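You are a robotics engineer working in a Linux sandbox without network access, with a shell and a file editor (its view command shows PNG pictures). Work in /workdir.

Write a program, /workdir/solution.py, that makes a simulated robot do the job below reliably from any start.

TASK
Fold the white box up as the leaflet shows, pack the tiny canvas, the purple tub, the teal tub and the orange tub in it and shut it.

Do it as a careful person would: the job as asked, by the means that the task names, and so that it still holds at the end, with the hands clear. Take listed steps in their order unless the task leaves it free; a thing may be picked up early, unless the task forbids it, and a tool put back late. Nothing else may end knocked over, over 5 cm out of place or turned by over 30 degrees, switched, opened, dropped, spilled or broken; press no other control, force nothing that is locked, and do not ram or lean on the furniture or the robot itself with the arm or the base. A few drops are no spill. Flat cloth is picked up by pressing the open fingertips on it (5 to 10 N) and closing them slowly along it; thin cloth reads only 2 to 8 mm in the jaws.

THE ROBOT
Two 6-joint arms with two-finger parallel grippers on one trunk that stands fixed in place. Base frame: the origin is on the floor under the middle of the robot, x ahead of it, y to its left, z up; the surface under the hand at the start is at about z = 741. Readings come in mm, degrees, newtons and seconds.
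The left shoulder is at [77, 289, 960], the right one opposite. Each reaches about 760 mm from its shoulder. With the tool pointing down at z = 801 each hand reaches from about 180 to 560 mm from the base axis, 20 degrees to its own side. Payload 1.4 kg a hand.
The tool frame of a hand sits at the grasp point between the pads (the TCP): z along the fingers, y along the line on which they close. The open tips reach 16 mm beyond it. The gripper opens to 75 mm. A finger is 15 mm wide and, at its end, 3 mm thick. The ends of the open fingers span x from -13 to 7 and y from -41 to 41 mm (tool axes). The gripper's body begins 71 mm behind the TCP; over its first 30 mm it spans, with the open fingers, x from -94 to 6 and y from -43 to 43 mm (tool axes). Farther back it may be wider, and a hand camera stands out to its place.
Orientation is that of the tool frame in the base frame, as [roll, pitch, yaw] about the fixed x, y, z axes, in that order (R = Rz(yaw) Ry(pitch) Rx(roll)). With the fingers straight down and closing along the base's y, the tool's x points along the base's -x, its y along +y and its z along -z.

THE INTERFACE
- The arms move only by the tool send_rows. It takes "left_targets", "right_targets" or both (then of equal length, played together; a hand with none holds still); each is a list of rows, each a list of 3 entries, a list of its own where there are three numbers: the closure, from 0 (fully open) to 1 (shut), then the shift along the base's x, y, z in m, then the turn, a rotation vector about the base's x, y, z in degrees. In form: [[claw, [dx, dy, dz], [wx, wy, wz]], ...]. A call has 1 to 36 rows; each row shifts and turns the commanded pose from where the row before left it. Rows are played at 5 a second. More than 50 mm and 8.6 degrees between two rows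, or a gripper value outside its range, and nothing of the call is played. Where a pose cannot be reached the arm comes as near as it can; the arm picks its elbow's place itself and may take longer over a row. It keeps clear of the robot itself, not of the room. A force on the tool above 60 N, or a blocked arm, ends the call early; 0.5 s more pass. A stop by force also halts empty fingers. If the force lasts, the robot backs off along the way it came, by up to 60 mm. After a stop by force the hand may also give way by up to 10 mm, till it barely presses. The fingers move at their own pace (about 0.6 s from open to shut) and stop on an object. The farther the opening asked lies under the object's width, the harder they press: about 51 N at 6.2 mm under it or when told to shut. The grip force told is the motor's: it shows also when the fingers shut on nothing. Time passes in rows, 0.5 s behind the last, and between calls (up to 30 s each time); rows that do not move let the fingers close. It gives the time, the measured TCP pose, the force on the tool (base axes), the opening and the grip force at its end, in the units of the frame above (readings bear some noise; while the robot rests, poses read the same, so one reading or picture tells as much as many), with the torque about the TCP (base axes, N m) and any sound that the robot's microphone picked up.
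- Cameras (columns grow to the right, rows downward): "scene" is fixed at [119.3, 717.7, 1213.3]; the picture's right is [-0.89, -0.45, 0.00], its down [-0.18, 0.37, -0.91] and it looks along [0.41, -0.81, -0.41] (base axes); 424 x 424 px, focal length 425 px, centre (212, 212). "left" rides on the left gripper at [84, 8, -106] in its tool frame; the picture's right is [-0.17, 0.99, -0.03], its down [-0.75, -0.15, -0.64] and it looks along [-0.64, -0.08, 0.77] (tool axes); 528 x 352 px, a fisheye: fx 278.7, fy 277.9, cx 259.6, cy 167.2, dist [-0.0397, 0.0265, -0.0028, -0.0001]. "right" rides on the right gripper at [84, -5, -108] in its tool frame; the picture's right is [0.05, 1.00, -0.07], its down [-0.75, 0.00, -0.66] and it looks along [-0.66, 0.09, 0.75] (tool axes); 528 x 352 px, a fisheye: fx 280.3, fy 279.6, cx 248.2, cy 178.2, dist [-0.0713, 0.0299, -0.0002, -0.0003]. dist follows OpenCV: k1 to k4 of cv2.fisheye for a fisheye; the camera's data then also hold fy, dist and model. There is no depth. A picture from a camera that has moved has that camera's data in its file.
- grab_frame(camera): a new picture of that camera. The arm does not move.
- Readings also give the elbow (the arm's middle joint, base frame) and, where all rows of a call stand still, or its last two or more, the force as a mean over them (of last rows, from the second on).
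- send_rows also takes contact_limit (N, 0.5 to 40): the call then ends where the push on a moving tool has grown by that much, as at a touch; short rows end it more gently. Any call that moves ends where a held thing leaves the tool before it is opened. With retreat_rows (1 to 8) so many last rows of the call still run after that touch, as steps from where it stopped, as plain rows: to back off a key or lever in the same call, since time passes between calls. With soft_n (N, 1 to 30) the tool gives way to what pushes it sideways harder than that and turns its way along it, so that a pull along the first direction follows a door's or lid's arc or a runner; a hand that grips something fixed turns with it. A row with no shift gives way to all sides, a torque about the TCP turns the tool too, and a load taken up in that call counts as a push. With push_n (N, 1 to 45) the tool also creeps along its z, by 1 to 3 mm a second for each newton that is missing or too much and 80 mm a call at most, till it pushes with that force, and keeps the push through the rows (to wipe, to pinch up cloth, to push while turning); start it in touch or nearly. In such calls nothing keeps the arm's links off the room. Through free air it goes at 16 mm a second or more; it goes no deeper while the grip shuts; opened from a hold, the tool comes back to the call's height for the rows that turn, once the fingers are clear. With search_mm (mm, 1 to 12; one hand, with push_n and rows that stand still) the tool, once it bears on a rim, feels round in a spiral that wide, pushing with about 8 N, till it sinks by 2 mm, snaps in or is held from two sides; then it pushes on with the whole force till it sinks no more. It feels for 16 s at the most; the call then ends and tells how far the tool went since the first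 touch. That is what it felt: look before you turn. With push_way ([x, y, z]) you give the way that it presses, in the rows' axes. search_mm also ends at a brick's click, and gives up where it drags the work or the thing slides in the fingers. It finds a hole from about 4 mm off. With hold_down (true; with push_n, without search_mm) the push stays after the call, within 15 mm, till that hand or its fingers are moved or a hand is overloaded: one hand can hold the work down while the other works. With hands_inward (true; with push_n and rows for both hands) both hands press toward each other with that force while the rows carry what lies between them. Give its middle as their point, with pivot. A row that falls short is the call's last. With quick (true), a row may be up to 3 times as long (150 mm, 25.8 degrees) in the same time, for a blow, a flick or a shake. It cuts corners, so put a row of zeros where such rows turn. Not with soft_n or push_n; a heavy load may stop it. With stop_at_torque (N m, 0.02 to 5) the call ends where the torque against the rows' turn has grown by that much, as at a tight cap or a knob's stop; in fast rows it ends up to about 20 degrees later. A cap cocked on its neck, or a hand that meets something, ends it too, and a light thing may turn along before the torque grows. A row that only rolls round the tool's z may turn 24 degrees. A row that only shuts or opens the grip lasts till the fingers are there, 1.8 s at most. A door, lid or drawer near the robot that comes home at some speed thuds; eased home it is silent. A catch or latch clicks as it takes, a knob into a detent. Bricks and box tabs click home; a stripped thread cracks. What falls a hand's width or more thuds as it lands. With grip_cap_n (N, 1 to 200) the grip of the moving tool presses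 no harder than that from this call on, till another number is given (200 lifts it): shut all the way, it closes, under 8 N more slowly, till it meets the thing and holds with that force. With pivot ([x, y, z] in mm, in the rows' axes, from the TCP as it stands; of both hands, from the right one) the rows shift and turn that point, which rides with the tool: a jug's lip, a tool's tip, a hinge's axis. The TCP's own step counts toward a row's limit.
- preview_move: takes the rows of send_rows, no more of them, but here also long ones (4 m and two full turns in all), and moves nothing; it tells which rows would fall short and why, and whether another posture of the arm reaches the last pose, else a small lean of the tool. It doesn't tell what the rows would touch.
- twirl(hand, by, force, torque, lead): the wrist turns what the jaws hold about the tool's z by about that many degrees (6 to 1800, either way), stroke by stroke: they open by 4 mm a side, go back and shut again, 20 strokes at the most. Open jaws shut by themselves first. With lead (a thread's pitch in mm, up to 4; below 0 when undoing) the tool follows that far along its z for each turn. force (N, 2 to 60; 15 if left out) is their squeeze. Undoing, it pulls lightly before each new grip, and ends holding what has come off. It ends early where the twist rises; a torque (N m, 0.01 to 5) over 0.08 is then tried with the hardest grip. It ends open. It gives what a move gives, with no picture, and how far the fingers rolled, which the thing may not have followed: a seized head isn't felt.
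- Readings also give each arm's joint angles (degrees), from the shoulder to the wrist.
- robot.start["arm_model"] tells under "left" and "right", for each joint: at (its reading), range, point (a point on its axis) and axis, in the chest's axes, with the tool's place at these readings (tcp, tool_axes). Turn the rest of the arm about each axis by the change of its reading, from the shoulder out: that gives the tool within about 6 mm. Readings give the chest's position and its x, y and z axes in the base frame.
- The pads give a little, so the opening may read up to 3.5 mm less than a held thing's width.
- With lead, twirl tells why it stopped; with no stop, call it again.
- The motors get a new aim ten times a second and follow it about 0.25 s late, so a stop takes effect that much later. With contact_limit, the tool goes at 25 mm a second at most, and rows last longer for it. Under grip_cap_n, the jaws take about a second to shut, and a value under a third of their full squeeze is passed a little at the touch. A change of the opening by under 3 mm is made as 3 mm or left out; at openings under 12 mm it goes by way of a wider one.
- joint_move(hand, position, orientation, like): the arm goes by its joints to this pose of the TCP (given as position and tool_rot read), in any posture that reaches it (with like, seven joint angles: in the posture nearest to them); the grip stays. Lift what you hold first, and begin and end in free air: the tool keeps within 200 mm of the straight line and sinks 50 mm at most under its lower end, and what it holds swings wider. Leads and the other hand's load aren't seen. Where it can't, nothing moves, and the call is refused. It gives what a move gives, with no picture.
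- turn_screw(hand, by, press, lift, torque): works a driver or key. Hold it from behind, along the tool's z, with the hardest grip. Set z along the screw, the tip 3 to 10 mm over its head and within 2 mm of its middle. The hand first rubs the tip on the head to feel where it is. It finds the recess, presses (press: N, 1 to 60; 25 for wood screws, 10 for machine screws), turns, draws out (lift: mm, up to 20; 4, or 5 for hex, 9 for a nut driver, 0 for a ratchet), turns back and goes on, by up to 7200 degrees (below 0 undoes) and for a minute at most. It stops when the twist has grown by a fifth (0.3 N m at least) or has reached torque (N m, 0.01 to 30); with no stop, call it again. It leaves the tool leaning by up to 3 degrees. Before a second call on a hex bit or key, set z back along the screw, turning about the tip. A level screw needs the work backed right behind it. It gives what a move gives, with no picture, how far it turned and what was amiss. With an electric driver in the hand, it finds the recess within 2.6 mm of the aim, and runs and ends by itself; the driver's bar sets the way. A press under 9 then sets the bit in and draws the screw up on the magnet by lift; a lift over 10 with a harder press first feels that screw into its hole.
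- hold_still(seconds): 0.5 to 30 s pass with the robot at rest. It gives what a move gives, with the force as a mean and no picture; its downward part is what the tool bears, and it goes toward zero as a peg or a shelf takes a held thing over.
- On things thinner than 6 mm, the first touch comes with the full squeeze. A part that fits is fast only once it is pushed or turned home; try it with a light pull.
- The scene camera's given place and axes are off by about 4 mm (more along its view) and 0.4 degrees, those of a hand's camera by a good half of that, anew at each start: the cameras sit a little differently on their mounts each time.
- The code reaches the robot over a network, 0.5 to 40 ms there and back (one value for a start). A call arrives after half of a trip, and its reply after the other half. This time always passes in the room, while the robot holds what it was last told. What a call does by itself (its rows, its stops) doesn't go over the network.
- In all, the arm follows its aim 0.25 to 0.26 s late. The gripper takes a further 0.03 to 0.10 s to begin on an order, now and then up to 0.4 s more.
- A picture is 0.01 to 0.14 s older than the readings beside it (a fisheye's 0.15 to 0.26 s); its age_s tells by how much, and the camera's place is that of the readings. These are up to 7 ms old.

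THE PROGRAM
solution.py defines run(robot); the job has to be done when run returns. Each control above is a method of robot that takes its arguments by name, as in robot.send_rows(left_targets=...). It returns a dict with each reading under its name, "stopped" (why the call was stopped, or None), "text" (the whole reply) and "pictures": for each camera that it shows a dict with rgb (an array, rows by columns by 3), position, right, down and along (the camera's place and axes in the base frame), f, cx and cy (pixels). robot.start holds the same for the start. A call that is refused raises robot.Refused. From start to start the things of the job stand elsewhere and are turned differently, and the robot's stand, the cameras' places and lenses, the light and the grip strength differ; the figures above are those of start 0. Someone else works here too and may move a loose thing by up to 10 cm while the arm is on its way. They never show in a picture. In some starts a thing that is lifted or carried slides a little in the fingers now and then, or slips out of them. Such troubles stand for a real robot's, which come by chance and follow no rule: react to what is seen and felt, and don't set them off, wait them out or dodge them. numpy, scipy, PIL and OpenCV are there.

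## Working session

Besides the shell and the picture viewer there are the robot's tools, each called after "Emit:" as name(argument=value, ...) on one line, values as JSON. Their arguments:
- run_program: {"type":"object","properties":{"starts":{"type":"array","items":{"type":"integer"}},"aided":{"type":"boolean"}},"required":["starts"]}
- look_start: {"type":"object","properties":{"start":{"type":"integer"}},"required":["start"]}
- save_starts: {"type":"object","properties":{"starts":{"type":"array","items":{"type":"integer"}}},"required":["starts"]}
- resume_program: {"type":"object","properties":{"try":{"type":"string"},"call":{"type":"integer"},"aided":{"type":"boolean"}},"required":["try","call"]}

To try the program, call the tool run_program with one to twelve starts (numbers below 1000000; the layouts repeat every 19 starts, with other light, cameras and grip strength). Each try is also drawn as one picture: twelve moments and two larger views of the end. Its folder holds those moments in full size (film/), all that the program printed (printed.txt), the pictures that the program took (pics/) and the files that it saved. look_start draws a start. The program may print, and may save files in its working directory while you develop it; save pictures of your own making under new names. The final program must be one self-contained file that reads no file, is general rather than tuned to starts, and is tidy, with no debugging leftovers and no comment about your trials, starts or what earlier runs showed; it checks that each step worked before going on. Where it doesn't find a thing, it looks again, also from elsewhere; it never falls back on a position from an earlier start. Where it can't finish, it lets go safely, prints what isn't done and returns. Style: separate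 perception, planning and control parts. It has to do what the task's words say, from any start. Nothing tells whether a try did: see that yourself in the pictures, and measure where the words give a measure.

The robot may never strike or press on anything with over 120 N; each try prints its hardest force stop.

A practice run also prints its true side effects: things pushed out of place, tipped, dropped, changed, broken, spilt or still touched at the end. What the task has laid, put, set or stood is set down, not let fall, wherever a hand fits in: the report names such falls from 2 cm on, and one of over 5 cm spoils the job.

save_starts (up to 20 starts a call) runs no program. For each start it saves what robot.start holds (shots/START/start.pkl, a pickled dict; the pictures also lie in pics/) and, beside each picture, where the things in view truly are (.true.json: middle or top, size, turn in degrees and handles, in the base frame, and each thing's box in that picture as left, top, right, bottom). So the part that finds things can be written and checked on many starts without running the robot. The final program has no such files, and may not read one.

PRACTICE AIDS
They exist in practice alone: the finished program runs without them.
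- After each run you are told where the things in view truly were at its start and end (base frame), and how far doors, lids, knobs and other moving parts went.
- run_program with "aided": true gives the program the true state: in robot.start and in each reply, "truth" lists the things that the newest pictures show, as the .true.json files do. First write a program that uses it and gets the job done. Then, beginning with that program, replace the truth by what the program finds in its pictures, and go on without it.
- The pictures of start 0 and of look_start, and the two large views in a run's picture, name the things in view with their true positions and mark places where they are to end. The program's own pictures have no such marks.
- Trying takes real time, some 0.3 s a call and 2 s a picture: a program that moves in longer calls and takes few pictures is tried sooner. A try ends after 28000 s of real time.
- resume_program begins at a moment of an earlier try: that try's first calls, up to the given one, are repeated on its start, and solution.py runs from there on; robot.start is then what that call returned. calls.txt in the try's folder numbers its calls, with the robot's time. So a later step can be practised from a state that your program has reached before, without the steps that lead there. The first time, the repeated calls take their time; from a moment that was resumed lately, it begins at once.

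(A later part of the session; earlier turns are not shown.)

```bash
cd /workdir; cat src/j_job.py
```

```text
# ========================================================================================= the job

TABLE_LEVEL = 741.0  # about; the cameras tell the true height
CAMERAS = (*HANDS, 'scene')


class Worker:
    """The moves and looks that all steps share."""

    def __init__(self, robot):
        self.robot, self.hands, self.world = robot, Hands(robot), World()
        self.arms, self.calibration, self.work = self.hands.arms, Calibration(self.hands), None

    def view(self, camera):
        return View(camera, self.robot.grab_frame(camera=camera)['pictures'][camera], self.hands)

    def space(self, hand, without=None, **options):
        return Space(self.hands, hand, self.world.obstacles(without), self.world.level, **options)

    def travel(self, hand, goal, rest=1, **options):
        way, room = self.space(hand, **options).way(self.hands.aim(hand), goal)
        if room < -6:
            raise Trouble(f'there is no free way for the {hand} hand')
        self.hands.move(hand, *way, step=45, rest=rest)
        self.hands.hang_free(hand)

    def rest(self, hand):
        goal = rest_pose(self.arms[hand], self.world.level)
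        if norm(goal.p - self.hands.aim(hand).p) > 20:
            self.travel(hand, goal, rest=0)

    def watch(self, hand, target, heading=None, distance=450):
        """Aims a hand's camera at a point, from that hand's own side unless a heading is given."""
        heading = -90 * self.arms[hand].side if heading is None else heading
        self.travel(hand, roomiest(self.space(hand).room, watch_poses(target, heading, distance), 15)[0])

    def survey(self, hand, expected=None):
        """Measures the box, as `hand` will meet it. The panels in `expected` have been moved, to about these angles."""
        views = [self.view(camera) for camera in (hand, OTHER[hand], 'scene')]
        found = track(views, self.world.box.folded(expected or {}), expected or ())
        if found.support < 0.45 or found.count < 40:
            raise Trouble('the box is not where it was')
        tips = self.hands.pose(hand).p
        slip = found.views[0].p + found.views[0].R @ views[0].R.T @ (tips - views[0].p) - tips
        self.world.box = found.box.moved(found.box.origin - slip * [1, 1, 0], found.box.yaw)
        return self.world.box

    def press(self, hand, pose, force):
        """Sets the fingertips on the card and keeps them pressing."""
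        hover = shifted(pose, Z * 6)
        self.travel(hand, hover)
        self.hands.settle(hand, hover, within=1.5)
        touching = shifted(self.hands.aim(hand), -Z * 6)
        self.hands.move(hand, touching, self.arms[hand].pressing(touching, -Z * force), step=5, rest=2)

    def hold_down(self, hand, x, y, lean):
        box = self.world.box
        self.press(hand, tips_at(box.at(x, y, CARD), box.tool(0, lean, -90 * self.arms[hand].side), 0), 15)

    def lift_off(self, hand, height=30):
        pose = self.hands.pose(hand)._replace(gap=self.hands.aim(hand).gap)
        self.hands.move(hand, *(shifted(pose, Z * z) for z in (0, 4, 12, height)))
        self.hands.hang_free(hand)

    def look_from(self, hand, pose):
        """A view from a pose, which also serves the calibration; none if the hand can't get there."""
        space = self.space(hand)
        way, room = space.way(self.hands.aim(hand), pose) if space.room(pose) > 0 else (None, -1)
        if room < 0:
            return []
        self.hands.move(hand, *way, step=45, rest=2)
        view = self.view(hand)
        self.calibration.add(view)
        return [view]

    def look_round(self):
        """Finds the blank, the table and the things, and learns the errors of the arms."""
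        views = [View(camera, picture, self.hands) for camera, picture in self.robot.start['pictures'].items()]
        self.calibration.blanks.append(find_blank(views, TABLE_LEVEL))
        for view in views:
            self.calibration.add(view)
        self.world.box = self.calibration.solve()
        for x, y, z, heading, lean in ((380, 110, 200, 0, 15), (340, 170, 170, -90, -10), (420, 150, 170, -130, -10),
                                       (400, 200, 110, -20, 35), (380, 330, 190, -20, 15)):
            for hand, arm in self.arms.items():
                views += self.look_from(hand, Pose(vec(x, y * arm.side, self.world.level + z), tool(heading * arm.side, lean), OPEN))
        for turn, (hand, arm) in product((-50, 40), self.arms.items()):
            middle = self.world.box.at(*MIDDLE)
            self.rest(OTHER[hand])
            poses = watch_poses(middle, arm.azimuth(middle) - turn * arm.side, 330)
            views += self.look_from(hand, roomiest(self.space(hand).room, poses, 15)[0])
        views.append(self.view('scene'))
        self.calibration.add(views[-1])
        self.world.box = self.calibration.solve()
        for view in views:
            view.locate(self.hands)
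        self.world.table = Table(views, self.world.box)
        self.work = work_place(self.world.table)
        for name in THINGS:
            place = find_thing(name, views, self.world.table, self.world.box)
            if place:
                self.world.things[name] = place

    def calibrate(self):
        """Refines the arms' errors in the postures that the folding takes."""
        box = self.world.box
        self.calibration.blanks.append(box)
        for hand, arm in self.arms.items():
            self.rest(OTHER[hand])
            for x, y, z, heading, lean, toward in ((0, 150, 70, 0, 35, -90), (40, 120, 85, -90, 35, 0), (-50, 140, 85, -90, 28, 180),
                                                   (0, 130, 50, -90, 0, 0), (-10, 70, 75, 0, 20, 90), (0, 30, 70, 60, 0, 0)):
                self.look_from(hand, Pose(box.at(x, MIDDLE[1] + y * arm.side, z), box.tool(heading * arm.side, lean, toward * arm.side), OPEN))
        self.world.box = self.calibration.solve()


class Carrier(Worker):
    """The steps that move the things and the box about."""

    just_found = None

    def search(self, name):
        """Looks all over the table for a thing, from ever new places."""
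        views = []
        for x, y in ((560, 130), (420, 300), (380, 40), (620, 330), (420, 480)):
            for hand, arm in self.arms.items():
                target = vec(x, y * arm.side, self.world.level)
                self.rest(OTHER[hand])
                self.watch(hand, target, arm.azimuth(target), 300)
                views.append(self.view(hand))
            views.append(self.view('scene'))
            place = find_thing(name, views, self.world.table, self.world.box)
            if place:
                self.world.things[name], self.just_found = place, name
                return
        raise Trouble(f'the {name} is nowhere to be seen')

    def spot(self, name, hand):
        """Where a hand's camera sees a thing, near the place that it is thought to have; or None."""
        was, view = self.world.things[name], self.view(hand)
        now, score = match_thing(name, [view], self.world.table, self.world.box, was.p)
        sight = now.p + Z * SIZES[name][2] - view.p
        away, doubt = unit(sight * [1, 1, 0]), 5 * norm(sight[:2]) / abs(sight[2])  # a flat view tells distance poorly
        return now._replace(p=now.p - away * 0.7 * np.clip((now.p - was.p) @ away, -doubt, doubt)) if score > 0.5 else None

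    def plan(self, name, goals, holds=HOLDS):
        spaces = {hand: self.space(hand, name, alone=True) for hand in HANDS}
        return plan_carry(spaces, name, self.world.things[name], goals, holds)

    def carry(self, plan):
        """Picks a thing up and sets it down. If it has gone or slips, finds it anew and leaves it at that."""
        _, name, hand, take, put, goal = plan
        hands, things, was = self.hands, self.world.things, self.world.things[name]
        self.rest(OTHER[hand])
        self.travel(hand, backed(take), rest=2, without=name)
        # The white canvas on the white card can't be told from one side; a search just before has seen it from many.
        now, self.just_found = self.spot(name, hand) or (was if name == self.just_found else None), None
        if now is None:
            return self.search(name)
        things[name], shift, turn = now, (now.p - was.p) * [1, 1, 0], wrap(now.yaw - was.yaw, 180) * (name == CANVAS)
        if norm(shift) > 16 or abs(turn) > 12:
            return
        take = shifted(turned(take, was.p, Z * turn), shift)
        take = next(pose for pose in [take, *between(take, plan.take, 2)] if self.arms[hand].reaches(pose))
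        for pose in (backed(take, 35), take):
            hands.approach(hand, pose)
        hands.grip(hand, 0, rest=5, grip_cap_n=18)
        if self.holds(hand):
            load = np.r_[(things[name].p + Z * 18 - take.p) @ take.R, SIZES[name][0] / 2 + 2]
            hands.move(hand, lifted(take)._replace(gap=0), step=12)
            self.travel(hand, shifted(put, Z * 16)._replace(gap=0), without=name, load=load)
        arrived = self.holds(hand)
        for z in (8, 0) if arrived else ():
            hands.approach(hand, shifted(put, Z * z)._replace(gap=0))
            arrived, things[name] = self.holds(hand), goal
        hands.grip(hand, min(hands.read(hand).gap + 14, OPEN), grip_cap_n=200)
        hands.move(hand, backed(hands.aim(hand), 70), step=25)
        hands.grip(hand, OPEN)
        now = self.spot(name, hand)
        if now is None and not arrived:
            return self.search(name)
        things[name] = now or goal

    def holds(self, hand):
        return self.hands.read(hand).gap > 12

    def is_parked(self, name, parking):
        place = self.world.things[name]
        obstacles = np.vstack([self.world.obstacles(name), self.work.folded(OPEN_TRAY).points()[::2]])
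        spaces = {hand: Space(self.hands, hand, obstacles[obstacles[:, 2] > self.world.level + 8], self.world.level, alone=True) for hand in HANDS}
        return parking.allows(name, place) and plan_carry(spaces, name, place, [self.slot(name, self.work)], HOLDS[:3])

    def slot(self, name, box):
        return Place(box.at(*SLOTS[name], CARD), box.yaw)

    def make_room(self):
        """Brings the things out of the box's way and into easy reach."""
        for name in THINGS:
            if name not in self.world.things:
                self.search(name)
        parking = Parking(self.world, self.work, list(self.arms.values()))
        for _ in range(12):
            waiting = [name for name in THINGS if not self.is_parked(name, parking)]
            if not waiting:
                return
            plans = [self.plan(name, parking.places(name)) for name in waiting]
            if not any(plans):
                plans = [self.plan(name, parking.places(name, relay=True)) for name in waiting]
            if not any(plans):
                break
            self.carry(min(filter(None, plans), key=lambda plan: plan.cost))
        raise Trouble(f'the {waiting[0]} could not be moved')

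    def is_placed(self, within=12):
        box = self.world.box
        return norm(box.at(*MIDDLE) - self.work.at(*MIDDLE)) + 3 * abs(wrap(box.yaw - self.work.yaw)) < within

    def draw_box(self):
        """Draws the box to its work place by a side wall."""
        hands = self.hands
        for _ in range(5):
            if self.is_placed():
                return
            spaces = {hand: self.space(hand, alone=True) for hand in HANDS}
            (hand, wall, take, draw, leave, drawn), _ = roomiest(
                lambda way: min(spaces[way.hand].freedom(shifted(pose, Z * z)) for pose in [*way.take, *way.draw, way.leave] for z in (0, 35)),
                drawings(self.world.box, self.work), 12)
            self.rest(OTHER[hand])
            self.travel(hand, backed(take[0], 30))
            hands.approach(hand, take[0])
            extra = hands.aim(hand).p - take[0].p
            hands.move(hand, *(shifted(pose, extra) for pose in take), step=8, rest=2, grip_cap_n=200)
            hands.move(hand, *draw, step=15, rest=1)
            hands.settle(hand, draw[-1], within=2)
            hands.move(hand, leave, step=8, rest=1)
            hands.rise(hand, 35)
            hands.grip(hand, OPEN)
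            self.world.box = drawn
            self.watch(OTHER[hand], drawn.origin)
            self.survey(hand, {wall: drawn.angles[wall]})
        raise Trouble('the box could not be drawn to its work place')

    def is_packed(self, name):
        x, y, _ = self.world.box.local(foot_outline(name, self.world.things[name])).T
        return abs(x).max() < 77 and -75 < y.min() and y.max() < 64

    def pack(self):
        self.rest('right')
        self.watch('left', self.world.box.origin, distance=330)
        self.survey('left')
        for _ in range(12):
            name = next((name for name in THINGS if not self.is_packed(name)), None)
            if name is None:
                return
            plan = (self.plan(name, [self.slot(name, self.world.box)])
                    or self.plan(name, Parking(self.world, self.world.box, list(self.arms.values())).places(name)))
            if plan is None:
                break
            self.carry(plan)
        raise Trouble(f'the {name} could not be put into the box')


class Folder(Carrier):
    """The steps that fold the card."""

    def opening(self, name):
        angles = self.world.box.angles
        return angles[name] + (angles['inner'] if name == 'top' else 0)

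    def crease(self, stance, goal, enough):
        """Folds a panel one-handed, toward `goal` degrees, till it rests at `enough`."""
        name, hand, width = stance.name, stance.hand, WIDTHS[stance.name]
        hands, space, moving = self.hands, self.space(hand), 'inner' if name == 'top' else name
        for attempt in range(10):
            angle = self.opening(name)
            if angle >= enough:
                return
            flat = angle < 8
            inset = -3.0 * (name == 'top') if flat else min(width + 3, 70 - width * cos(angle))
            if attempt == 0:
                self.travel(hand, shifted(Astride(space, self.world.box, stance, inset).landing(flat), Z * 12))
                self.survey(hand)
            astride, tilt = Astride(space, self.world.box, stance, inset), (0, -2, 2)[attempt % 3]
            hands.approach(hand, shifted(astride.landing(flat, 0, tilt), Z * 6))
            hands.move(hand, shifted(hands.aim(hand), -Z * 7), astride.landing(flat, PIN_FORCE, tilt), step=5, rest=1)
            if flat:
                hands.move(hand, astride.catching(tilt), step=2, rest=3, grip_cap_n=2 * EDGE_FORCE)
                caught = Astride(space, self.world.box, stance, max(hands.read(hand).gap - width, inset))
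                reached = 36 if name == 'top' else max(astride.most_lean([width]), 40)
                over, back = caught.pry(reached)
            else:
                over, back, reached = astride.stroke(angle, goal)
            # A quick roll would lift the pin.
            hands.move(hand, over[0], *over, turn=2.5, rest=10 if reached > 150 else 1, grip_cap_n=EDGE_FORCE)
            hands.move(hand, *back, turn=5, grip_cap_n=200)
            hands.hang_free(hand)
            self.survey(hand, {moving: springs_back_to(reached - 8)})
        raise Trouble(f'the {name} does not stay folded')

    def press_side(self, name):
        """Presses a side wall so far over that it comes to rest upright; any farther, and its ears are bent back."""
        hands, arm, side = self.hands, self.arms['left'], PANELS[name].outward[0]
        for goal in (152, 157, 161, 165):
            box = self.world.box
            if box.angles[name] >= 85:
                return

            def pushing(angle, force):
                return arm.pressing(side_pose(box, name, angle), box.R @ vec(-side * sin(angle), 0, cos(angle)) * 3 - Z * force)

            outside = shifted(side_pose(box, name, 50), box.R[:, 0] * side * 12)
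            self.travel('left', arm.raised(outside, 35))
            hands.approach('left', outside)
            hands.move('left', *(pushing(angle, 0) for angle in np.linspace(65, goal, 10)), rest=1)
            force = 0.0
            while force < 30 and (missing := goal - side_angle(box, hands.pose('left')) + max(force - 12, 0) / 3) > 1:
                force += np.clip(missing / 3, 1.5, 4)
                hands.move('left', pushing(goal, force), rest=1)
            hands.grip('left', 0, rest=8)
            hands.move('left', *(side_pose(box, name, angle) for angle in np.linspace(goal, 65, 11)), step=8)
            hands.rise('left', 45)
            hands.grip('left', OPEN)
            self.survey('left', {name: 88, name.replace('side', 'front ear'): -10, name.replace('side', 'back ear'): -10})
        if self.world.box.angles[name] < 82:
            raise Trouble(f'the {name} does not stay upright')

    def stance(self, names, hands):
        spaces = {(name, hand): self.space(hand, name, alone=True) for name, hand in product(names, hands)}
        return max(stances(names, hands), key=lambda stance: ease(spaces[stance[:2]], self.world, stance))

    def fold_first_side(self):
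        """Folds up whichever side wall is easiest to get at where the blank lies, as a handle."""
        box = self.world.box
        stance = self.stance([name for name in SIDES if box.angles[name] > 8] or SIDES, HANDS)
        self.rest(stance.hand)
        self.watch(OTHER[stance.hand], box.hinge(stance.name)[0])
        self.crease(stance, 145, 7 + Astride(self.space(stance.hand), box, stance, 19).most_lean() / 3)

    def fold_sides(self):
        for name in reversed(SIDES):
            if self.opening(name) < 60:
                self.watch('right', self.world.box.origin)
                self.crease(self.stance([name], ['left']), 145, 60)
        self.hold_down('right', 0, -165, 25)
        for name in SIDES:
            self.press_side(name)
        self.lift_off('right')

    def fold_ear(self, name, hand, goal, enough):
        """Takes an ear by its upper edge and swings it far in, so that it comes to rest square to its wall."""
        hands, arm, wall = self.hands, self.arms[hand], PANELS[name].parent
        for more in (0, 5, 9, 9, None):
            box = self.world.box
            start = box.angles[name]
            if start >= enough:
                return
            if more is None:
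                raise Trouble(f'the {name} does not stay folded in')
            angles = [angle for angle in np.linspace(start, goal + more, 30) if arm.reaches(ear_pose(box, name, 0, {name: angle}, angle), 2)]
            around = ear_pose(box, name, 50, {}, angles[0])
            self.travel(hand, arm.raised(around, 30))
            hands.approach(hand, around)
            hands.grip(hand, 0, rest=3, grip_cap_n=200)
            held = 0.2 < hands.read(hand).gap < 6
            if held:
                hands.move(hand, *(ear_pose(box, name, 0, {name: angle, wall: 89}, angle) for angle in angles[::-2][::-1]), rest=8)
                hands.move(hand, *(ear_pose(box, name, 0, {name: angle, wall: 89}) for angle in np.linspace(angles[-1], 97, 5)))
            hands.grip(hand, 30)
            hands.rise(hand, 35)
            hands.grip(hand, OPEN)
            self.survey(hand, {name: 87 if held else start})

    def fold_back_ears(self):
        self.hold_down('left', 0, 110, 10)
        for name in ('far back ear', 'near back ear'):
            self.fold_ear(name, 'right', 165, 85)
        self.lift_off('left')

    def fold_front_ears(self):
        self.hold_down('right', 0, -165, 25)
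        self.crease(stances(['top'], ['left'])[0], 46, 9)
        for name in ('far front ear', 'near front ear'):
            self.fold_ear(name, 'left', 158, 80)
        self.lift_off('right')

    def push_along(self, hand, x, stations, bias, follow=0.6, other=None):
        """Leads a fingertip through stations over the front wall (left hand) or the back wall (right hand).

        `bias` is what has to be added to the soft arm's aim; it is kept up to date.
        """
        box, arm = self.world.box, self.arms[hand]
        for wall, panel, radius, lean, gap, *push in stations:
            tip, reach = box.at(x, *beyond_wall(arm.side, wall, panel, radius)), vec(0, -arm.side * (gap + FINGER_END) / 2, TIP_REACH)
            R = box.tool(0, lean, -90 * arm.side)
            aim = arm.pressing(Pose(tip + bias - R @ reach, R, gap), box.R @ vec(0, *push), tip + bias)
            self.hands.move_both({hand: [aim], **({OTHER[hand]: [other]} if other else {})}, step=10, rest=1)
            pose = self.hands.pose(hand)
            bias[:] = np.clip(bias + follow * (tip - pose.p - pose.R @ reach), -8, 8)
            if self.hands.force(hand)[2] > 25:
                raise Trouble('the card has jammed')

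    def fold_front(self):
        """Pushes the front wall up, rolls its hem over the ears and presses the tabs into their slots."""
        hands, x = self.hands, -52
        self.hold_down('right', -10, -38, 15)
        box = self.survey('left')
        y, z = beyond_wall(1, 0, self.opening('top'), 50)
        outside, under = (tips_at(box.at(x, y + ahead, max(z - 11, 5)), box.tool(0, 40, -90), 0) for ahead in (20, 0))
        self.travel('left', shifted(outside, Z * 8))
        hands.approach('left', outside)
        hands.move('left', shifted(hands.aim('left'), under.p - outside.p), step=8)
        self.push_along('left', x, ROLLING, np.zeros(3))

        def pinch(height, lean, gap):
            R = box.tool(0, lean, 180)
            return Pose(box.at(x, 77.5, height) - R[:, 2] * TIP_REACH, R, gap)

        lean = next((lean for lean in (25, 22, 19) if self.arms['left'].reaches(pinch(28, lean, 13), 3)), 16)
        hands.move('left', pinch(30, 0, 13), pinch(28, lean, 13), step=8, rest=1)
        hands.clicks = 0
        hands.grip('left', 0, rest=5, grip_cap_n=7)
        for height in (10, 3, -3, -9, -15):
            if hands.clicks < 2 and hands.force('left')[2] < 40:
                hands.move('left', pinch(height, lean, 0), step=4, rest=2)
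        hands.move('left', pinch(28, lean, 0), step=8)
        hands.grip('left', 40, grip_cap_n=200)
        hands.rise('left', 65)
        self.lift_off('right')
        self.watch('right', box.origin)
        self.survey('left', {'front': 90, 'top': 90, 'inner': 90})
        if hands.clicks < 2:
            raise Trouble('the tabs of the front wall did not click home')

    def fold_lid_flaps(self):
        self.watch('left', self.world.box.at(0, -210, 0))
        self.crease(stances(['flap'], ['right'])[0], 112, 52)
        for name in ('near wing', 'far wing'):
            self.crease(self.stance([name], ['right']), 165, 85)

    def raise_back(self):
        """Folds the back wall up by one of the lid's wings, with the left hand holding the tray."""
        hands, box = self.hands, self.world.box
        holding = tips_at(box.at(-40, 77.4, 30), box.tool(0), 30)
        self.travel('left', shifted(holding, Z * 35))
        hands.approach('left', holding)
        hands.grip('left', 0, rest=2, grip_cap_n=30)
        hands.move('left', shifted(hands.aim('left'), -Z * 4))
        first, space = vec(box.angles['back'], box.angles['lid']), self.space('right')
        top = vec(90, next((lid for lid in (-45, -52) if space.freedom(wing_pose(box, 90, lid)) > 10), -60))
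        around = wing_pose(box, *first)._replace(gap=40)
        self.travel('right', backed(around, 55))
        hands.approach('right', around)
        hands.grip('right', 0, rest=3, grip_cap_n=200)
        hands.move('right', *(wing_pose(box, *angles) for angles in np.linspace(first, top, 16)), rest=10)
        hands.move('right', *(wing_pose(box, *angles) for angles in np.linspace(top, (50, -springs_back_to(-top[1])), 8)))
        hands.grip('right', 40)
        hands.move('right', backed(hands.aim('right'), 55))
        hands.grip('right', OPEN)
        hands.grip('left', 30, grip_cap_n=200)
        hands.rise('left', 45)
        self.watch('left', box.origin)
        self.survey('right', {'back': 48, 'lid': -20})

    def reach_under_lid(self):
        box = self.world.box
        _, y, z = box.local(box.on('lid', (0, -284, 0)))
        if z < 20:
            raise Trouble('the lid does not stand off the table')
        outside, under = (tips_at(box.at(0, y + ahead, max(z - 35, 7)), box.tool(0, 48, 90), 0) for ahead in (-35, 20))
        self.travel('right', outside)
        self.hands.move('right', under)

    def shut(self):
        """The right hand swings the lid over, while the left one backs the box and then guides the flap in."""
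        hands, bias = self.hands, np.zeros(3)

        def in_front(y, z):
            R = self.world.box.tool(-90, 45)
            return Pose(self.world.box.at(0, y, z) - R[:, 2] * TIP_REACH, R, 60)

        def at_flap(off=4, **angles):
            _, y, z = self.world.box.local(self.world.box.folded(angles).on('flap', (0, -308, 0)))
            return in_front(y + off, z - 4)

        self.travel('left', in_front(110, 55))
        self.survey('left')
        hands.approach('left', in_front(85, 40))
        self.reach_under_lid()
        self.push_along('right', 0, SWINGING, bias)
        hands.move('left', in_front(125, 45), step=15)
        box = self.survey('left', {'back': 88, 'lid': 56, 'flap': self.world.box.angles['flap']})
        hands.move('left', at_flap(25, flap=min(box.angles['flap'], 60)), at_flap(flap=85), step=10, rest=1)
        hands.approach('left', at_flap(flap=105))
        extra = hands.aim('left').p - at_flap(flap=105).p
        for station, lid in zip(TUCKING, (64, 71, 79)):
            self.push_along('right', 0, [station], bias, 0, shifted(at_flap(back=90, lid=lid, flap=104), extra))
        hands.move('left', in_front(110, 70))
        self.push_along('right', 0, CLOSING, bias)
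        hands.move('right', hands.aim('right'), rest=25)
        hands.grip('right', OPEN)
        self.lift_off('right', 90)
        self.rest('right')
        box = self.survey('left', {'back': 90, 'lid': 90, 'flap': 90})
        if box.angles['back'] + box.angles['lid'] < 175:
            raise Trouble('the lid does not stay shut')
        self.rest('left')

    def steps(self):
        return [self.look_round, self.make_room, self.fold_first_side, self.draw_box, self.calibrate, self.fold_sides, self.fold_back_ears,
                self.fold_front_ears, self.fold_front, self.fold_lid_flaps, self.raise_back, self.pack, self.shut]
```

```bash
cd /workdir; cat src/c_box.py src/d_control.py src/h_layout.py src/i_folds.py
```

```text
# ======================================================================================= box model

CARD = 1.6
Panel = namedtuple('Panel', 'parent pivot outward outline')


def cut_blank():
    """The panels of the flat blank. Origin: the floor's middle; +y: toward the front wall; +x: the far side."""
    def across(*half):
        return list(half) + [(-x, y) for x, y in reversed(half)]

    table = {
        'floor': (None, (0, 0), (0, 1), across((86, -79.7), (86, 79.7))),
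        'front': ('floor', (0, 79.7), (0, 1), across((86, 79.7), (86, 131.7))),
        'top': ('front', (0, 131.7), (0, 1), across((83.4, 131.7), (83.4, 136.3))),
        'inner': ('top', (0, 136.3), (0, 1), across((83.4, 136.3), (81, 186), (66, 186), (64, 188), (31, 188), (29, 186))),
        'back': ('floor', (0, -79.7), (0, -1), across((86, -131.7), (86, -79.7))),
        'lid': ('back', (0, -131.7), (0, -1), across((82.7, -283.8), (82.7, -131.7))),
        'flap': ('lid', (0, -283.8), (0, -1), across((67.2, -329), (78.8, -283.8))),
    }
    for name, s in (('far', 1), ('near', -1)):
        for part, parent, pivot, outward, outline in (
                ('side', 'floor', (86, 0), (1, 0), [(86, -77), (138, -77), (138, 77), (86, 77)]),
                ('front ear', name + ' side', (112, 77), (0, 1),
                 [(88.3, 77), (136.8, 77), (136.8, 117), (126.3, 136.2), (88.3, 136.2)]),
                ('back ear', name + ' side', (112, -77), (0, -1),
                 [(88.3, -132.6), (127, -132.6), (136.8, -114.3), (136.8, -77), (88.3, -77)]),
                ('wing', 'lid', (82.7, -208), (1, 0),
                 [(82.7, -279.8), (128, -262.3), (128, -185.5), (120, -168.5), (110, -152.7), (95, -139.2), (82.7, -135)])):
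            table[f'{name} {part}'] = (parent, (s * pivot[0], pivot[1]), (s * outward[0], outward[1]),
                                       [(s * x, y) for x, y in outline[::s]])
    return {name: Panel(parent, vec(*pivot, CARD / 2), vec(*outward, 0), np.array([(x, y, CARD / 2) for x, y in outline]))
            for name, (parent, pivot, outward, outline) in table.items()}


PANELS = cut_blank()


def sprinkle(outline, spacing=10.0):
    """Points on and inside a panel's outline."""
    rim = [a + (b - a) * t for a, b in zip(outline, np.roll(outline, -1, 0))
           for t in np.linspace(0, 1, int(norm(b - a) / spacing * 2) + 1, endpoint=False)]
    (x0, y0, z), (x1, y1, _) = outline.min(0), outline.max(0)
    contour = outline[:, :2].astype(np.float32)
    inside = [(x, y, z) for x in np.arange(x0, x1, spacing) for y in np.arange(y0, y1, spacing)
              if cv2.pointPolygonTest(contour, (float(x), float(y)), False) > 0]
    return np.array(rim + inside)


def rim_samples(spacing):
    """Points along all panels' edges: the panel's number, the place, the outward normal, the crease's number or -1."""
    rows = []
    for number, (name, panel) in enumerate(PANELS.items()):
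        for a, b in zip(panel.outline, np.roll(panel.outline, -1, 0)):
            length, outward = norm(b - a), np.cross(unit(b - a), Z)
            creases = [k for k, (key, other) in enumerate(PANELS.items()) if k and name in (key, other.parent)
                       and abs((np.array([a, b]) - other.pivot) @ other.outward).max() < 0.5]
            count = int(max(length - 3, 0) / spacing)
            rows += [(number, a + (b - a) * (1.5 + (k + 0.5) / count * (length - 3)) / length, outward, (creases + [-1])[0])
                     for k in range(count)]
    return [np.array(column) for column in zip(*rows)]


def carries(parent, name):
    """Whether a panel moves when `parent` is folded."""
    return name is not None and (name == parent or carries(parent, PANELS[name].parent))


NAMES = list(PANELS)
SIDES = ('far side', 'near side')
PANEL_POINTS = {name: sprinkle(panel.outline) for name, panel in PANELS.items()}
PANEL_HULLS = {name: ConvexHull(panel.outline[:, :2]).equations for name, panel in PANELS.items()}
CARRIES = np.array([[carries(parent, name) for name in NAMES] for parent in NAMES])
RIM_SPACING = 5.0
RIM_PANEL, RIM_PLACE, RIM_OUTWARD, RIM_CREASE = rim_samples(RIM_SPACING)


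class Box:
    """Where the box lies and how far each of its creases is folded (0 flat, 90 as in the shut box)."""

    def __init__(self, origin, yaw, angles=None):
        self.origin, self.yaw = vec(*origin), float(yaw)
        self.angles = {**dict.fromkeys(PANELS, 0.0), **(angles or {})}
        self.R = rot_z(self.yaw)
        self.frames = {'floor': (self.R, self.origin)}

    def folded(self, angles):
        return Box(self.origin, self.yaw, {**self.angles, **angles})

    def moved(self, origin, yaw):
        return Box(origin, yaw, self.angles)

    def at(self, x, y, z):
        return self.origin + self.R @ vec(x, y, z)

    def local(self, p):
        return (p - self.origin) @ self.R

    def tool(self, heading, lean=0.0, toward=None):
        return self.R @ tool(heading, lean, toward)

    def frame(self, name):
        """The rotation and shift that carry a panel from the flat blank's coordinates to where it is."""
        if name not in self.frames:
            panel = PANELS[name]
            R, t = self.frame(panel.parent)
            M = rot(vec(panel.outward[1], -panel.outward[0], 0) * self.angles[name])
            self.frames[name] = R @ M, t + R @ (panel.pivot - M @ panel.pivot)
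        return self.frames[name]

    def on(self, name, flat):
        R, t = self.frame(name)
        return np.asarray(flat, float) @ R.T + t

    def hinge(self, name):
        """A point on a panel's crease, and the axis about which it folds."""
        panel = PANELS[name]
        R, t = self.frame(panel.parent)
        return R @ panel.pivot + t, R @ np.cross(panel.outward, Z)

    def points(self, names=PANELS):
        return np.vstack([self.on(name, PANEL_POINTS[name]) for name in names])

    def hides(self, points, eye):
        """Which points lie behind a panel, seen from `eye`."""
        hidden = np.zeros(len(points), bool)
        for name, hull in PANEL_HULLS.items():
            R, t = self.frame(name)
            flat, flat_eye = (points - t) @ R - Z * CARD / 2, (eye - t) @ R - Z * CARD / 2
            behind = flat[:, 2] * np.sign(flat_eye[2]) < -1.2
            flat = flat[behind]
            crossing = flat + (flat_eye - flat) * flat[:, 2:] / (flat[:, 2:] - flat_eye[2])
            hidden[behind] |= (crossing[:, :2] @ hull[:, :2].T + hull[:, 2]).max(1) < 1.0
        return hidden


# ========================================================================================= control

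def between(start, goal, step, turn=8.0):
    """Poses on the straight way from one pose to another, the first left out."""
    w = turn_of(goal.R @ start.R.T)
    count = int(max(norm(goal.p - start.p) / step, norm(w) / turn)) + 1
    return [Pose(start.p + (goal.p - start.p) * k / count, rot(w * k / count) @ start.R, goal.gap) for k in range(1, count + 1)]


class Hands:
    """Moves the two hands through true poses and keeps the newest readings."""

    def __init__(self, robot):
        self.robot, self.reading = robot, robot.start
        self.arms = {hand: Arm(hand, robot.start['chest position']) for hand in HANDS}
        self.sent = {hand: self.read(hand) for hand in HANDS}
        self.scene_errors, self.clicks, self.unsure = np.zeros(6), 0, set()

    def read(self, hand):
        """The pose as the motors tell it."""
        R = Rotation.from_euler('xyz', self.reading[hand + '_tool_rot'], degrees=True).as_matrix()
        return Pose(vec(*self.reading[hand + '_position']), R, self.reading[hand + '_finger_gap'])

    def pose(self, hand):
        p, R, gap = self.read(hand)
        return Pose(*self.arms[hand].actual(p, R, self.sent[hand]), gap)

    def aim(self, hand):
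        p, R, gap = self.sent[hand]
        return Pose(*self.arms[hand].actual(p, R), gap)

    def force(self, hand):
        return vec(*self.reading.get(hand + '_mean force', self.reading[hand + '_contact_force']))

    def move(self, hand, *poses, **options):
        self.move_both({hand: poses}, **options)

    def move_both(self, ways, step=30.0, turn=8.0, rest=0, **options):
        """Goes straight from pose to pose, by `step` mm and `turn` degrees a row at most, then stands for `rest` rows."""
        self.play({hand: self.motor_poses(hand, poses, step, turn) for hand, poses in ways.items()}, rest, options)

    def play(self, rows, rest, options):
        count = max(len(poses) for poses in rows.values()) + rest
        rows = {hand: poses + poses[-1:] * (count - len(poses)) for hand, poses in rows.items()}
        for first in range(0, count, 36):
            self.send({hand: poses[first:first + 36] for hand, poses in rows.items()}, options)

    def grip(self, hand, gap, rest=1, **options):
        self.send({hand: [self.sent[hand]._replace(gap=gap)] * (1 + rest)}, options)

    def rise(self, hand, height):
        self.move(hand, self.arms[hand].raised(self.aim(hand), height))
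        self.hang_free(hand)

    def hang_free(self, hand):
        """A stop leaves the motors' aim in doubt; in free air it is what they read."""
        if hand in self.unsure:
            self.grip(hand, self.sent[hand].gap)
            self.sent[hand] = self.read(hand)._replace(gap=self.sent[hand].gap)
            self.unsure.remove(hand)

    def approach(self, hand, goal):
        """Goes straight to a pose nearby, with the sag that the arm shows now made up for, and settles there."""
        aim = shifted(goal, Z * np.clip(self.aim(hand).p[2] - self.pose(hand).p[2], 0, 8))
        self.move(hand, aim if self.arms[hand].reaches(aim) else goal, step=12, rest=1)
        self.settle(hand, goal)

    def settle(self, hand, goal, within=1.3, most=12.0):
        """Asks for more than the goal, by `most` mm at the most, till the soft arm has got there."""
        for _ in range(3):
            miss = goal.p - self.pose(hand).p
            if norm(miss) < within:
                break
            aim = self.aim(hand)
            extra = aim.p + miss - goal.p
            aim = shifted(aim, miss - extra * max(0.0, 1 - most / max(norm(extra), 1e-6)))
            if self.arms[hand].reaches(aim):
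                self.move(hand, aim, rest=1)

    def motor_poses(self, hand, poses, step, turn):
        arm, last, asked = self.arms[hand], self.aim(hand), [self.sent[hand]]
        for goal in poses:
            for pose in between(last, goal, step, turn):
                p, R = arm.nominal(pose.p, pose.R)
                if arm.margin(p, R) < 0.3:
                    raise Trouble(f'the {hand} hand cannot reach {np.round(pose.p)}')
                asked += between(asked[-1], Pose(p, R, pose.gap), 49.0, 8.5)
            last = goal
        return asked[1:]

    def send(self, poses, options):
        targets = {}
        for hand, way in poses.items():
            targets[hand + '_targets'] = [
                [float(np.clip(1 - b.gap / OPEN, 0, 1)), ((b.p - a.p) / 1000).tolist(), turn_of(b.R @ a.R.T).tolist()]
                for a, b in zip([self.sent[hand]] + way, way)]
        try:
            self.reading = self.robot.send_rows(**targets, **options)
        except self.robot.Refused as refusal:
            raise Trouble(f'a move was refused: {refusal}')
        self.clicks += self.reading['text'].count('click')
        short = self.reading['stopped'] or ('out of reach' in self.reading['text'] and 'out of reach')
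        ways = {**{hand: [self.sent[hand]] * len(way) for hand in HANDS}, **poses}
        self.sent = {hand: self.read(hand)._replace(gap=way[-1].gap) if short else way[-1] for hand, way in ways.items()}
        self.unsure.update(HANDS if short else ())
        if short and 'left the tool' in short:
            # Card that gives way between the fingers reads like a lost load; whoever carries a thing checks the gap.
            row = re.search(r'row (\d+)', self.reading['text'])
            done = min(int(row.group(1)) if row else 1, len(way) - 1)
            self.play({hand: between(self.sent[hand], way[done], 12.0, 2.5) + way[done + 1:] for hand, way in ways.items()}, 0, options)
        elif short:
            raise Trouble(f'a move ended early: {short}')


# ==================================================================== planning: places and carrying

MIDDLE = vec(0, -65, 0)  # of the flat blank
# Round the box at its work place: the room that the hands need, and where the things go inside it.
WORK_ZONE = ConvexHull([(-200, -410), (80, -410), (170, -275), (170, 100), (90, 300), (-200, 300)]).equations
SLOTS = dict(zip(THINGS, [(26, -29), (32, 32), (-32, 32), (-44, -28)]))
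OPEN_TRAY = {**dict.fromkeys(NAMES[1:], 90.0), 'back': 48.0, 'lid': -18.0, 'flap': 60.0}
# Ways to hold a thing, by growing reach: the tool's lean, and how far the fingertips go past the thing's middle.
HOLDS = [(0, 0), (12, 2), (24, 4), (36, 6), (45, 6), (50, 4), (53, -2)]
Carry = namedtuple('Carry', 'cost name hand take put goal')
Drawing = namedtuple('Drawing', 'hand wall take draw leave box')


def work_place(table):
    """Where the box is best folded: in easy reach of both hands, on the table and clear of the leaflet."""
    def cost(box):
        near_edges = box.points(['near side', 'near wing'])
        leaflet = distance_to(table.taken)[footprint(box)].min() if table.taken.any() else 100
        return 0.4 * abs(box.origin[0] - 380) + max(0, -10 - table.inside(near_edges).min()) + max(0, 75 - leaflet)

    return min((Box((x, 65, table.level), 0) for x in range(370, 396, 5)), key=cost)


def part_way(box, goal, part):
    yaw = box.yaw + wrap(goal.yaw - box.yaw) * part
    return box.moved(box.at(*MIDDLE) * (1 - part) + goal.at(*MIDDLE) * part - rot_z(yaw) @ MIDDLE, yaw)


def at_wall(box, wall, y, R, gap=0.0, roll=0.0):
    """The fingers round a side wall's upper edge, rolled outward for a low wall, the outer one close to the card."""
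    side, M = PANELS[wall].outward[0], rot(-roll * box.hinge(wall)[1])
    pose = Pose(box.on(wall, (side * 136, y, CARD / 2)) - M @ box.R[:, 0] * side * max(gap / 2 - 12, 0), M @ R, gap)
    return shifted(pose, -pose.R[:, 2] * max(tips_at(box.at(0, 0, 4), pose.R, gap).p[2] - pose.p[2], 0))


def drawings(box, goal):
    """Ways to take a side wall by its upper edge and draw the box toward a goal."""
    walls = [name for name in SIDES if box.angles[name] > 12]
    for part, rolled, lean, y, wall, hand, heading in product((1, 0.6, 0.3), (48, 33), (0, 20), (-20, -50, 30), walls, HANDS, (-90, 90)):
        def holding(box, angle, *shape):
            return at_wall(box.folded({wall: angle}), wall, y, box.tool(heading, lean), *shape)

        angle, boxes = box.angles[wall], [part_way(box, goal, part * share) for share in np.linspace(0, 1, 5)]
        roll, drawn = np.clip(rolled - angle, 0, 30), boxes[-1].folded({wall: max(angle, 50)})
        take = [holding(box, angle, gap, roll) for gap in (56, 24, 0)]
        draw = [holding(box, 89) for box in boxes[:-1]] + [holding(drawn, 67 + drawn.angles[wall] / 4)]  # let go, it springs back
        yield Drawing(hand, wall, take, [shifted(pose, Z * 2) for pose in draw], holding(drawn, drawn.angles[wall], 56), drawn)


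def grips(arm, name, place, hold):
    """Poses that hold a thing at a place, the likeliest first. The canvas turns a little to suit the fingers."""
    lean, past = hold
    if name == CANVAS:
        ahead = arm.azimuth(place.p) + wrap(place.yaw - arm.azimuth(place.p), 180)
        headings, height, gap = [ahead + turn for turn in (0, 180, 8, -8, 16, -16)], 5, OPEN
    else:
        headings, height, gap = [arm.azimuth(place.p) + turn for turn in sorted(range(-105, 106, 15), key=abs)], 8, 64
    poses = [tips_at(place.p + vec(cos(heading) * past, sin(heading) * past, height), tool(heading, lean), gap) for heading in headings]
    return [pose for pose in poses if arm.reaches(pose)]


def backed(pose, distance=55.0):
    """The pose from which the fingers go straight in."""
    return shifted(pose, unit(Z * 0.3 - pose.R[:, 2]) * distance)


def lifted(pose):
    return shifted(pose, vec(*-pose.R[:2, 2] * 8, 18))


def plan_carry(spaces, name, place, goals, holds=HOLDS):
    """The easiest way to bring a thing to one of the goals, which come in the order of preference; or None."""
    plans = []
    for (hand, space), hold in product(spaces.items(), holds):
        if any(plan.cost < hold[0] * 0.1 for plan in plans):
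            continue
        take, room = roomiest(lambda pose: min(space.fit(backed(pose, d)) for d in (0, 25, 55)), grips(space.arm, name, place, hold), 6)
        for goal in goals if room > -4 else []:
            if norm((goal.p - space.arm.base)[:2]) > 520 + 4 * hold[0]:
                continue
            puts = [pose._replace(gap=SIZES[name][1] + 14) for pose in grips(space.arm, name, goal, hold)
                    if name != CANVAS or abs(pose.R[:, 1] @ rot_z(goal.yaw)[:, 0]) < 0.01]
            put, more = roomiest(lambda pose: min(space.fit(shifted(pose, Z * z)) for z in (0, 25, 80)), puts, 4)
            if more > -2:
                detour = norm(goal.p - place.p) - norm(goals[0].p - place.p)
                plans.append(Carry(hold[0] * 0.1 + detour * 0.02 + max(0, 6 - room) + max(0, 4 - more), name, hand, take, put, goal))
                break
    return min(plans, key=lambda plan: plan.cost, default=None)


class Parking:
    """Where things can wait while the box is drawn to its work place and folded there."""

    def __init__(self, world, work, arms):
        self.world, self.work, self.arms = world, work, arms
        swept = np.any([footprint(part_way(world.box, work, part)) for part in np.linspace(0, 1, 9)], 0)
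        zone = (work.local(ground_at(0))[..., :2] @ WORK_ZONE[:, :2].T + WORK_ZONE[:, 2]).max(-1)
        self.clear = np.minimum(distance_to(swept) - 12, zone).astype(np.float32)

    def allows(self, name, place, spare=0.0):
        return sample(self.clear, cell_of(foot_outline(name, place))).min() > spare

    def places(self, name, relay=False):
        """Free places that a hand reaches with little lean, the nearest first; for a relay, that both hands reach."""
        table, things = self.world.table, self.world.things
        free = (distance_to(~table.bare) > 50) & (distance_to(table.taken) > 80) & (abs(GROUND[..., 1] + 130) < 410)
        points = ground_at(table.level)[::3, ::3][free[::3, ::3]]
        distances = np.array([norm((points - arm.base)[:, :2]) for arm in self.arms])
        easy = (distances.max(0) < 560 if relay else distances.min(0) < 565) & (points[:, 0] > 290)
        for other in things.keys() - {name}:
            easy &= norm(points - things[other].p) > 42 + (SIZES[name][0] + SIZES[other][0]) / 2
        places = [Place(p, self.arms[k].azimuth(p)) for p, k in zip(points[easy], distances.argmin(0)[easy])]
        return sorted((place for place in places if relay or self.allows(name, place, 8)), key=lambda place: norm(place.p - things[name].p))


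# ================================================================================ planning: folding

PIN_FORCE = 20.0
EDGE_FORCE = 12.0  # of the jaws on a panel's cut edge: less than the pin's friction
# A panel that one hand folds alone, that hand, which way it faces along the crease, where on the crease,
# and how far it slants along the crease, for reach.
Stance = namedtuple('Stance', 'name hand facing along slant')
ALONG = {'far side': (0, 45, -45), 'near side': (0, 45, -45), 'top': (-35,), 'far wing': (16,), 'near wing': (-16,), 'flap': (0,)}
WIDTHS = {'far side': 52.0, 'near side': 52.0, 'top': 54.3, 'far wing': 45.3, 'near wing': 45.3, 'flap': 45.2}


class Astride:
    """One fingertip pins the card down, `inset` behind a crease, while the other finger takes the panel up and over."""

    def __init__(self, space, box, stance, inset):
        self.space, self.inset, self.stance, self.width = space, inset, stance, WIDTHS[stance.name]
        crease, axis = box.hinge(stance.name)
        self.outward = unit(np.cross(Z, axis))
        self.pin = vec(*(crease + axis * stance.along - self.outward * (inset + FINGER_END))[:2], box.origin[2] + CARD)

    def pose(self, lean, gap, force=0.0, share=0.0, squeeze=0.0, back=0.0):
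        """The hand rolled about its pinning tip; `share` of its force bears on the other tip."""
        azimuth, across = atan2(self.outward[1], self.outward[0]), self.outward * cos(lean) + Z * sin(lean)
        R = tool(azimuth + self.stance.facing, lean, azimuth) @ rot_y(-self.stance.slant)
        corner = R @ vec(min(self.stance.slant, 6.5), 0, TIP_REACH)
        pose = Pose(self.pin + across * (FINGER_END + gap / 2 - back) - corner, R, gap - squeeze)
        return self.space.arm.pressing(pose, -Z * force, self.pin + across * gap * share) if force else pose

    def landing(self, flat, force=0.0, tilt=0.0):
        """Both fingertips down, well to either side of a panel that lies flat: as they close, the hand levels itself."""
        return self.pose(tilt - 2.5, self.width + self.inset + 16, force, 0.5, back=5) if flat else self.pose(0, OPEN, force)

    def catching(self, tilt):
        return self.pose(tilt - 2.5, self.width + self.inset, PIN_FORCE, 0.5, squeeze=5)

    def leaving(self, gap):
        return [self.pose(3, gap, PIN_FORCE), self.pose(3, gap, 1), shifted(self.pose(3, gap), Z * 11)]

    def polar(self, angle, radius):
        """The distance and elevation, from the pin, of a point on the panel's outer face."""
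        out = self.inset + FINGER_END + radius * cos(angle) + CARD / 2 * sin(angle)
        up = radius * sin(angle) - CARD / 2 * (1 + cos(angle))
        return np.hypot(out, up), atan2(up, out)

    def pry(self, top):
        """The ways up and back down for a panel that lies flat, held by its cut edge alone."""
        gap = self.width + self.inset
        return ([self.pose(lean, gap - self.inset * (1 - cos(lean)), PIN_FORCE, squeeze=8) for lean in np.linspace(0, top, 7)],
                [self.pose(top, gap + 8, PIN_FORCE), self.pose(top * 0.6, gap + 10, PIN_FORCE), *self.leaving(gap + 10)])

    def most_lean(self, gaps=(30, OPEN)):
        return next((lean for lean in range(56, 28, -4) if all(
            self.space.freedom(self.pose(lean, gap, force)) > 20 for gap in gaps for force in (0, PIN_FORCE))), 28)

    def stroke(self, start, goal):
        """The ways over and back for a panel that stands open, and the angle that it gets to."""
        most_lean = self.most_lean()
        height = self.polar(start, self.width)[0] * sin(self.polar(start, self.width)[1])
        over, reached, lean, gap = [], start, 0.0, 70.0
        for angle in np.arange(start, min(goal, 150), 6.0):
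            distance, elevation = self.polar(angle, self.width)
            depth = min(height - np.clip((angle - max(start, 50)) / 3.5, 0, np.clip(height - 10, 0, 9)), distance)
            roll = elevation - np.degrees(np.arcsin(depth / distance))
            if (roll > most_lean and angle < most_lean + 50) or angle > 90 + min(roll, most_lean):
                break  # the edge would stick on the pad, or has left it
            reached, lean = angle, min(roll, most_lean)
            gap = distance * cos(elevation - lean) - FINGER_END
            over.append(self.pose(lean, gap, PIN_FORCE, squeeze=np.clip((60 + lean - angle) / 4, 0, 5)))
        if 84 + lean < reached < goal:  # the panel lies along the finger, whose tip now pushes it on
            radius = (self.inset + FINGER_END) * sin(max(lean, 8))
            for angle in np.linspace(reached, goal, 5)[1:]:
                distance, lean = self.polar(angle, radius)
                reached, gap = angle, distance - FINGER_END
                over.append(self.pose(lean, gap, PIN_FORCE + 3, (angle - 90) / 230))
        back = np.linspace((max(lean, 30), min(gap + 4, OPEN)), (20, OPEN), 6)
        return over, [self.pose(*step, PIN_FORCE) for step in back] + self.leaving(OPEN), reached


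def stances(names, hands):
    return [Stance(name, hand, 90 * (PANELS[name].outward[0] or 1) * (1 if hand == 'right' else -1), along, slant)
            for name, hand, slant in product(names, hands, (0, 12, 24)) for along in ALONG[name]]


def ease(space, world, stance):
    """How well a stance suits: it leaves room, lets the hand roll far and is plain."""
    prying, stroking = (Astride(space, world.box, stance, inset) for inset in (0, 19))
    poses = [prying.landing(True), prying.pose(40, 60), prying.pose(40, 60, PIN_FORCE), *prying.leaving(62),
             shifted(stroking.landing(False), Z * 70)]
    room = min(world.table.inside(prying.pin) - 15, *map(space.fit, poses))
    return 0.5 * min(room, 40) + 5 * min(room, 10) + 1.5 * min(stroking.most_lean(), 48) - 0.25 * stance.slant - 0.05 * abs(stance.along)


def springs_back_to(angle):
    return 0.58 * (angle - 12)


def side_pose(box, name, angle):
    """Shut fingertips on the outer face of a side wall."""
    side = PANELS[name].outward[0]
    point = box.at(side * (86 + 42 * cos(angle) + 4 * sin(angle)), 25, CARD / 2 + 42 * sin(angle) - cos(angle))
    return tips_at(point, box.tool(-90, 8, 0), 0)


def side_angle(box, pose):
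    """How far a side wall is folded under shut fingertips."""
    x, _, z = box.local(pose.p + pose.R[:, 2] * TIP_REACH)
    return atan2(z - CARD, abs(x) + FINGER_END - 86)


def ear_pose(box, name, gap, angles, least=0.0):
    """The fingers on either side of an ear's upper edge, turned as if it stood at `least` degrees or more."""
    side, end = np.sign(PANELS[name].pivot[:2])
    box = box.folded(angles)
    R = box.tool(side * end * (max(box.angles[name], least) - 90), 12 * (side > 0), 0)
    return Pose(box.on(name, (side * 136.8, end * 110, CARD / 2)), R, gap)


def wing_pose(box, back, lid):
    """The fingers shut on the near wing, close to the lid's crease."""
    at = box.folded({'back': back, 'lid': lid}).on('near wing', (-105, -180, CARD / 2))
    return Pose(at, box.R @ rot_x(-back - lid) @ tool(90, 30), 0)


def beyond_wall(end, wall, panel, radius):
    """The y and z of a fingertip on the panel that follows the front wall (`end` 1) or the back wall (-1)."""
    slope, top = wall + panel, 4.6 * (end > 0)
    return vec(end * (79.7 + 52 * cos(wall) + top * cos(wall + 12) + radius * cos(slope) + 2 * sin(slope)),
               CARD / 2 + 52 * sin(wall) + top * sin(wall + 12) + radius * sin(slope) - cos(slope))


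# Stations of a fingertip that pushes a wall up and the panel beyond it over: their two angles, the tip's
# distance from the crease, the tool's lean, the fingers' gap, and the push along the box's y and z.
ROLLING = [(3, 55, 31, 40, 0, -2, 0.5), (25, 52, 33, 40, 0, -1.5, 0.3), (50, 52, 33, 35, 0, -1.7, 0),
           (72, 52, 33, 25, 30, -1.5, -0.8), (88, 52, 33, 15, 55, -1.3, -1.3), (90, 60, 33, 5, 55, -1.3, -2.5),
           (90, 68, 33, 0, 55, -1, -3), (90, 77, 33, 0, 55, -0.5, -3), (90, 88, 33, 0, 55, -0.3, -3.5),
           (90, 100, 33, 0, 50, 0, -3.5), (90, 112, 33, 0, 45, 0.3, -3.5), (90, 125, 33, 0, 36, 0.5, -4),
           (90, 140, 33, 0, 26, 0.5, -3)]
SWINGING = [(52, -6, 115, 48, 0, 0.5, 0.3), (62, 8, 100, 45, 30, 1, 0.3), (80, 10, 70, 45, 60, 1.3, -0.3),
            (90, 14, 52, 45, 60, 2, -0.8), (91, 25, 50, 45, 60, 2, -1.5), (91, 38, 50, 45, 60, 2, -1.5),
            (91, 52, 50, 45, 60, 1.5, -2)]
TUCKING = [(92, 62, 50, 35, 54, 3, -1), (92, 71, 50, 30, 54, 3, -2), (91, 80, 50, 25, 54, 3, -2)]
CLOSING = [(91, 86, 50, 20, 54, 1, -4), (91, 91, 50, 15, 53, 1, -8)]
```

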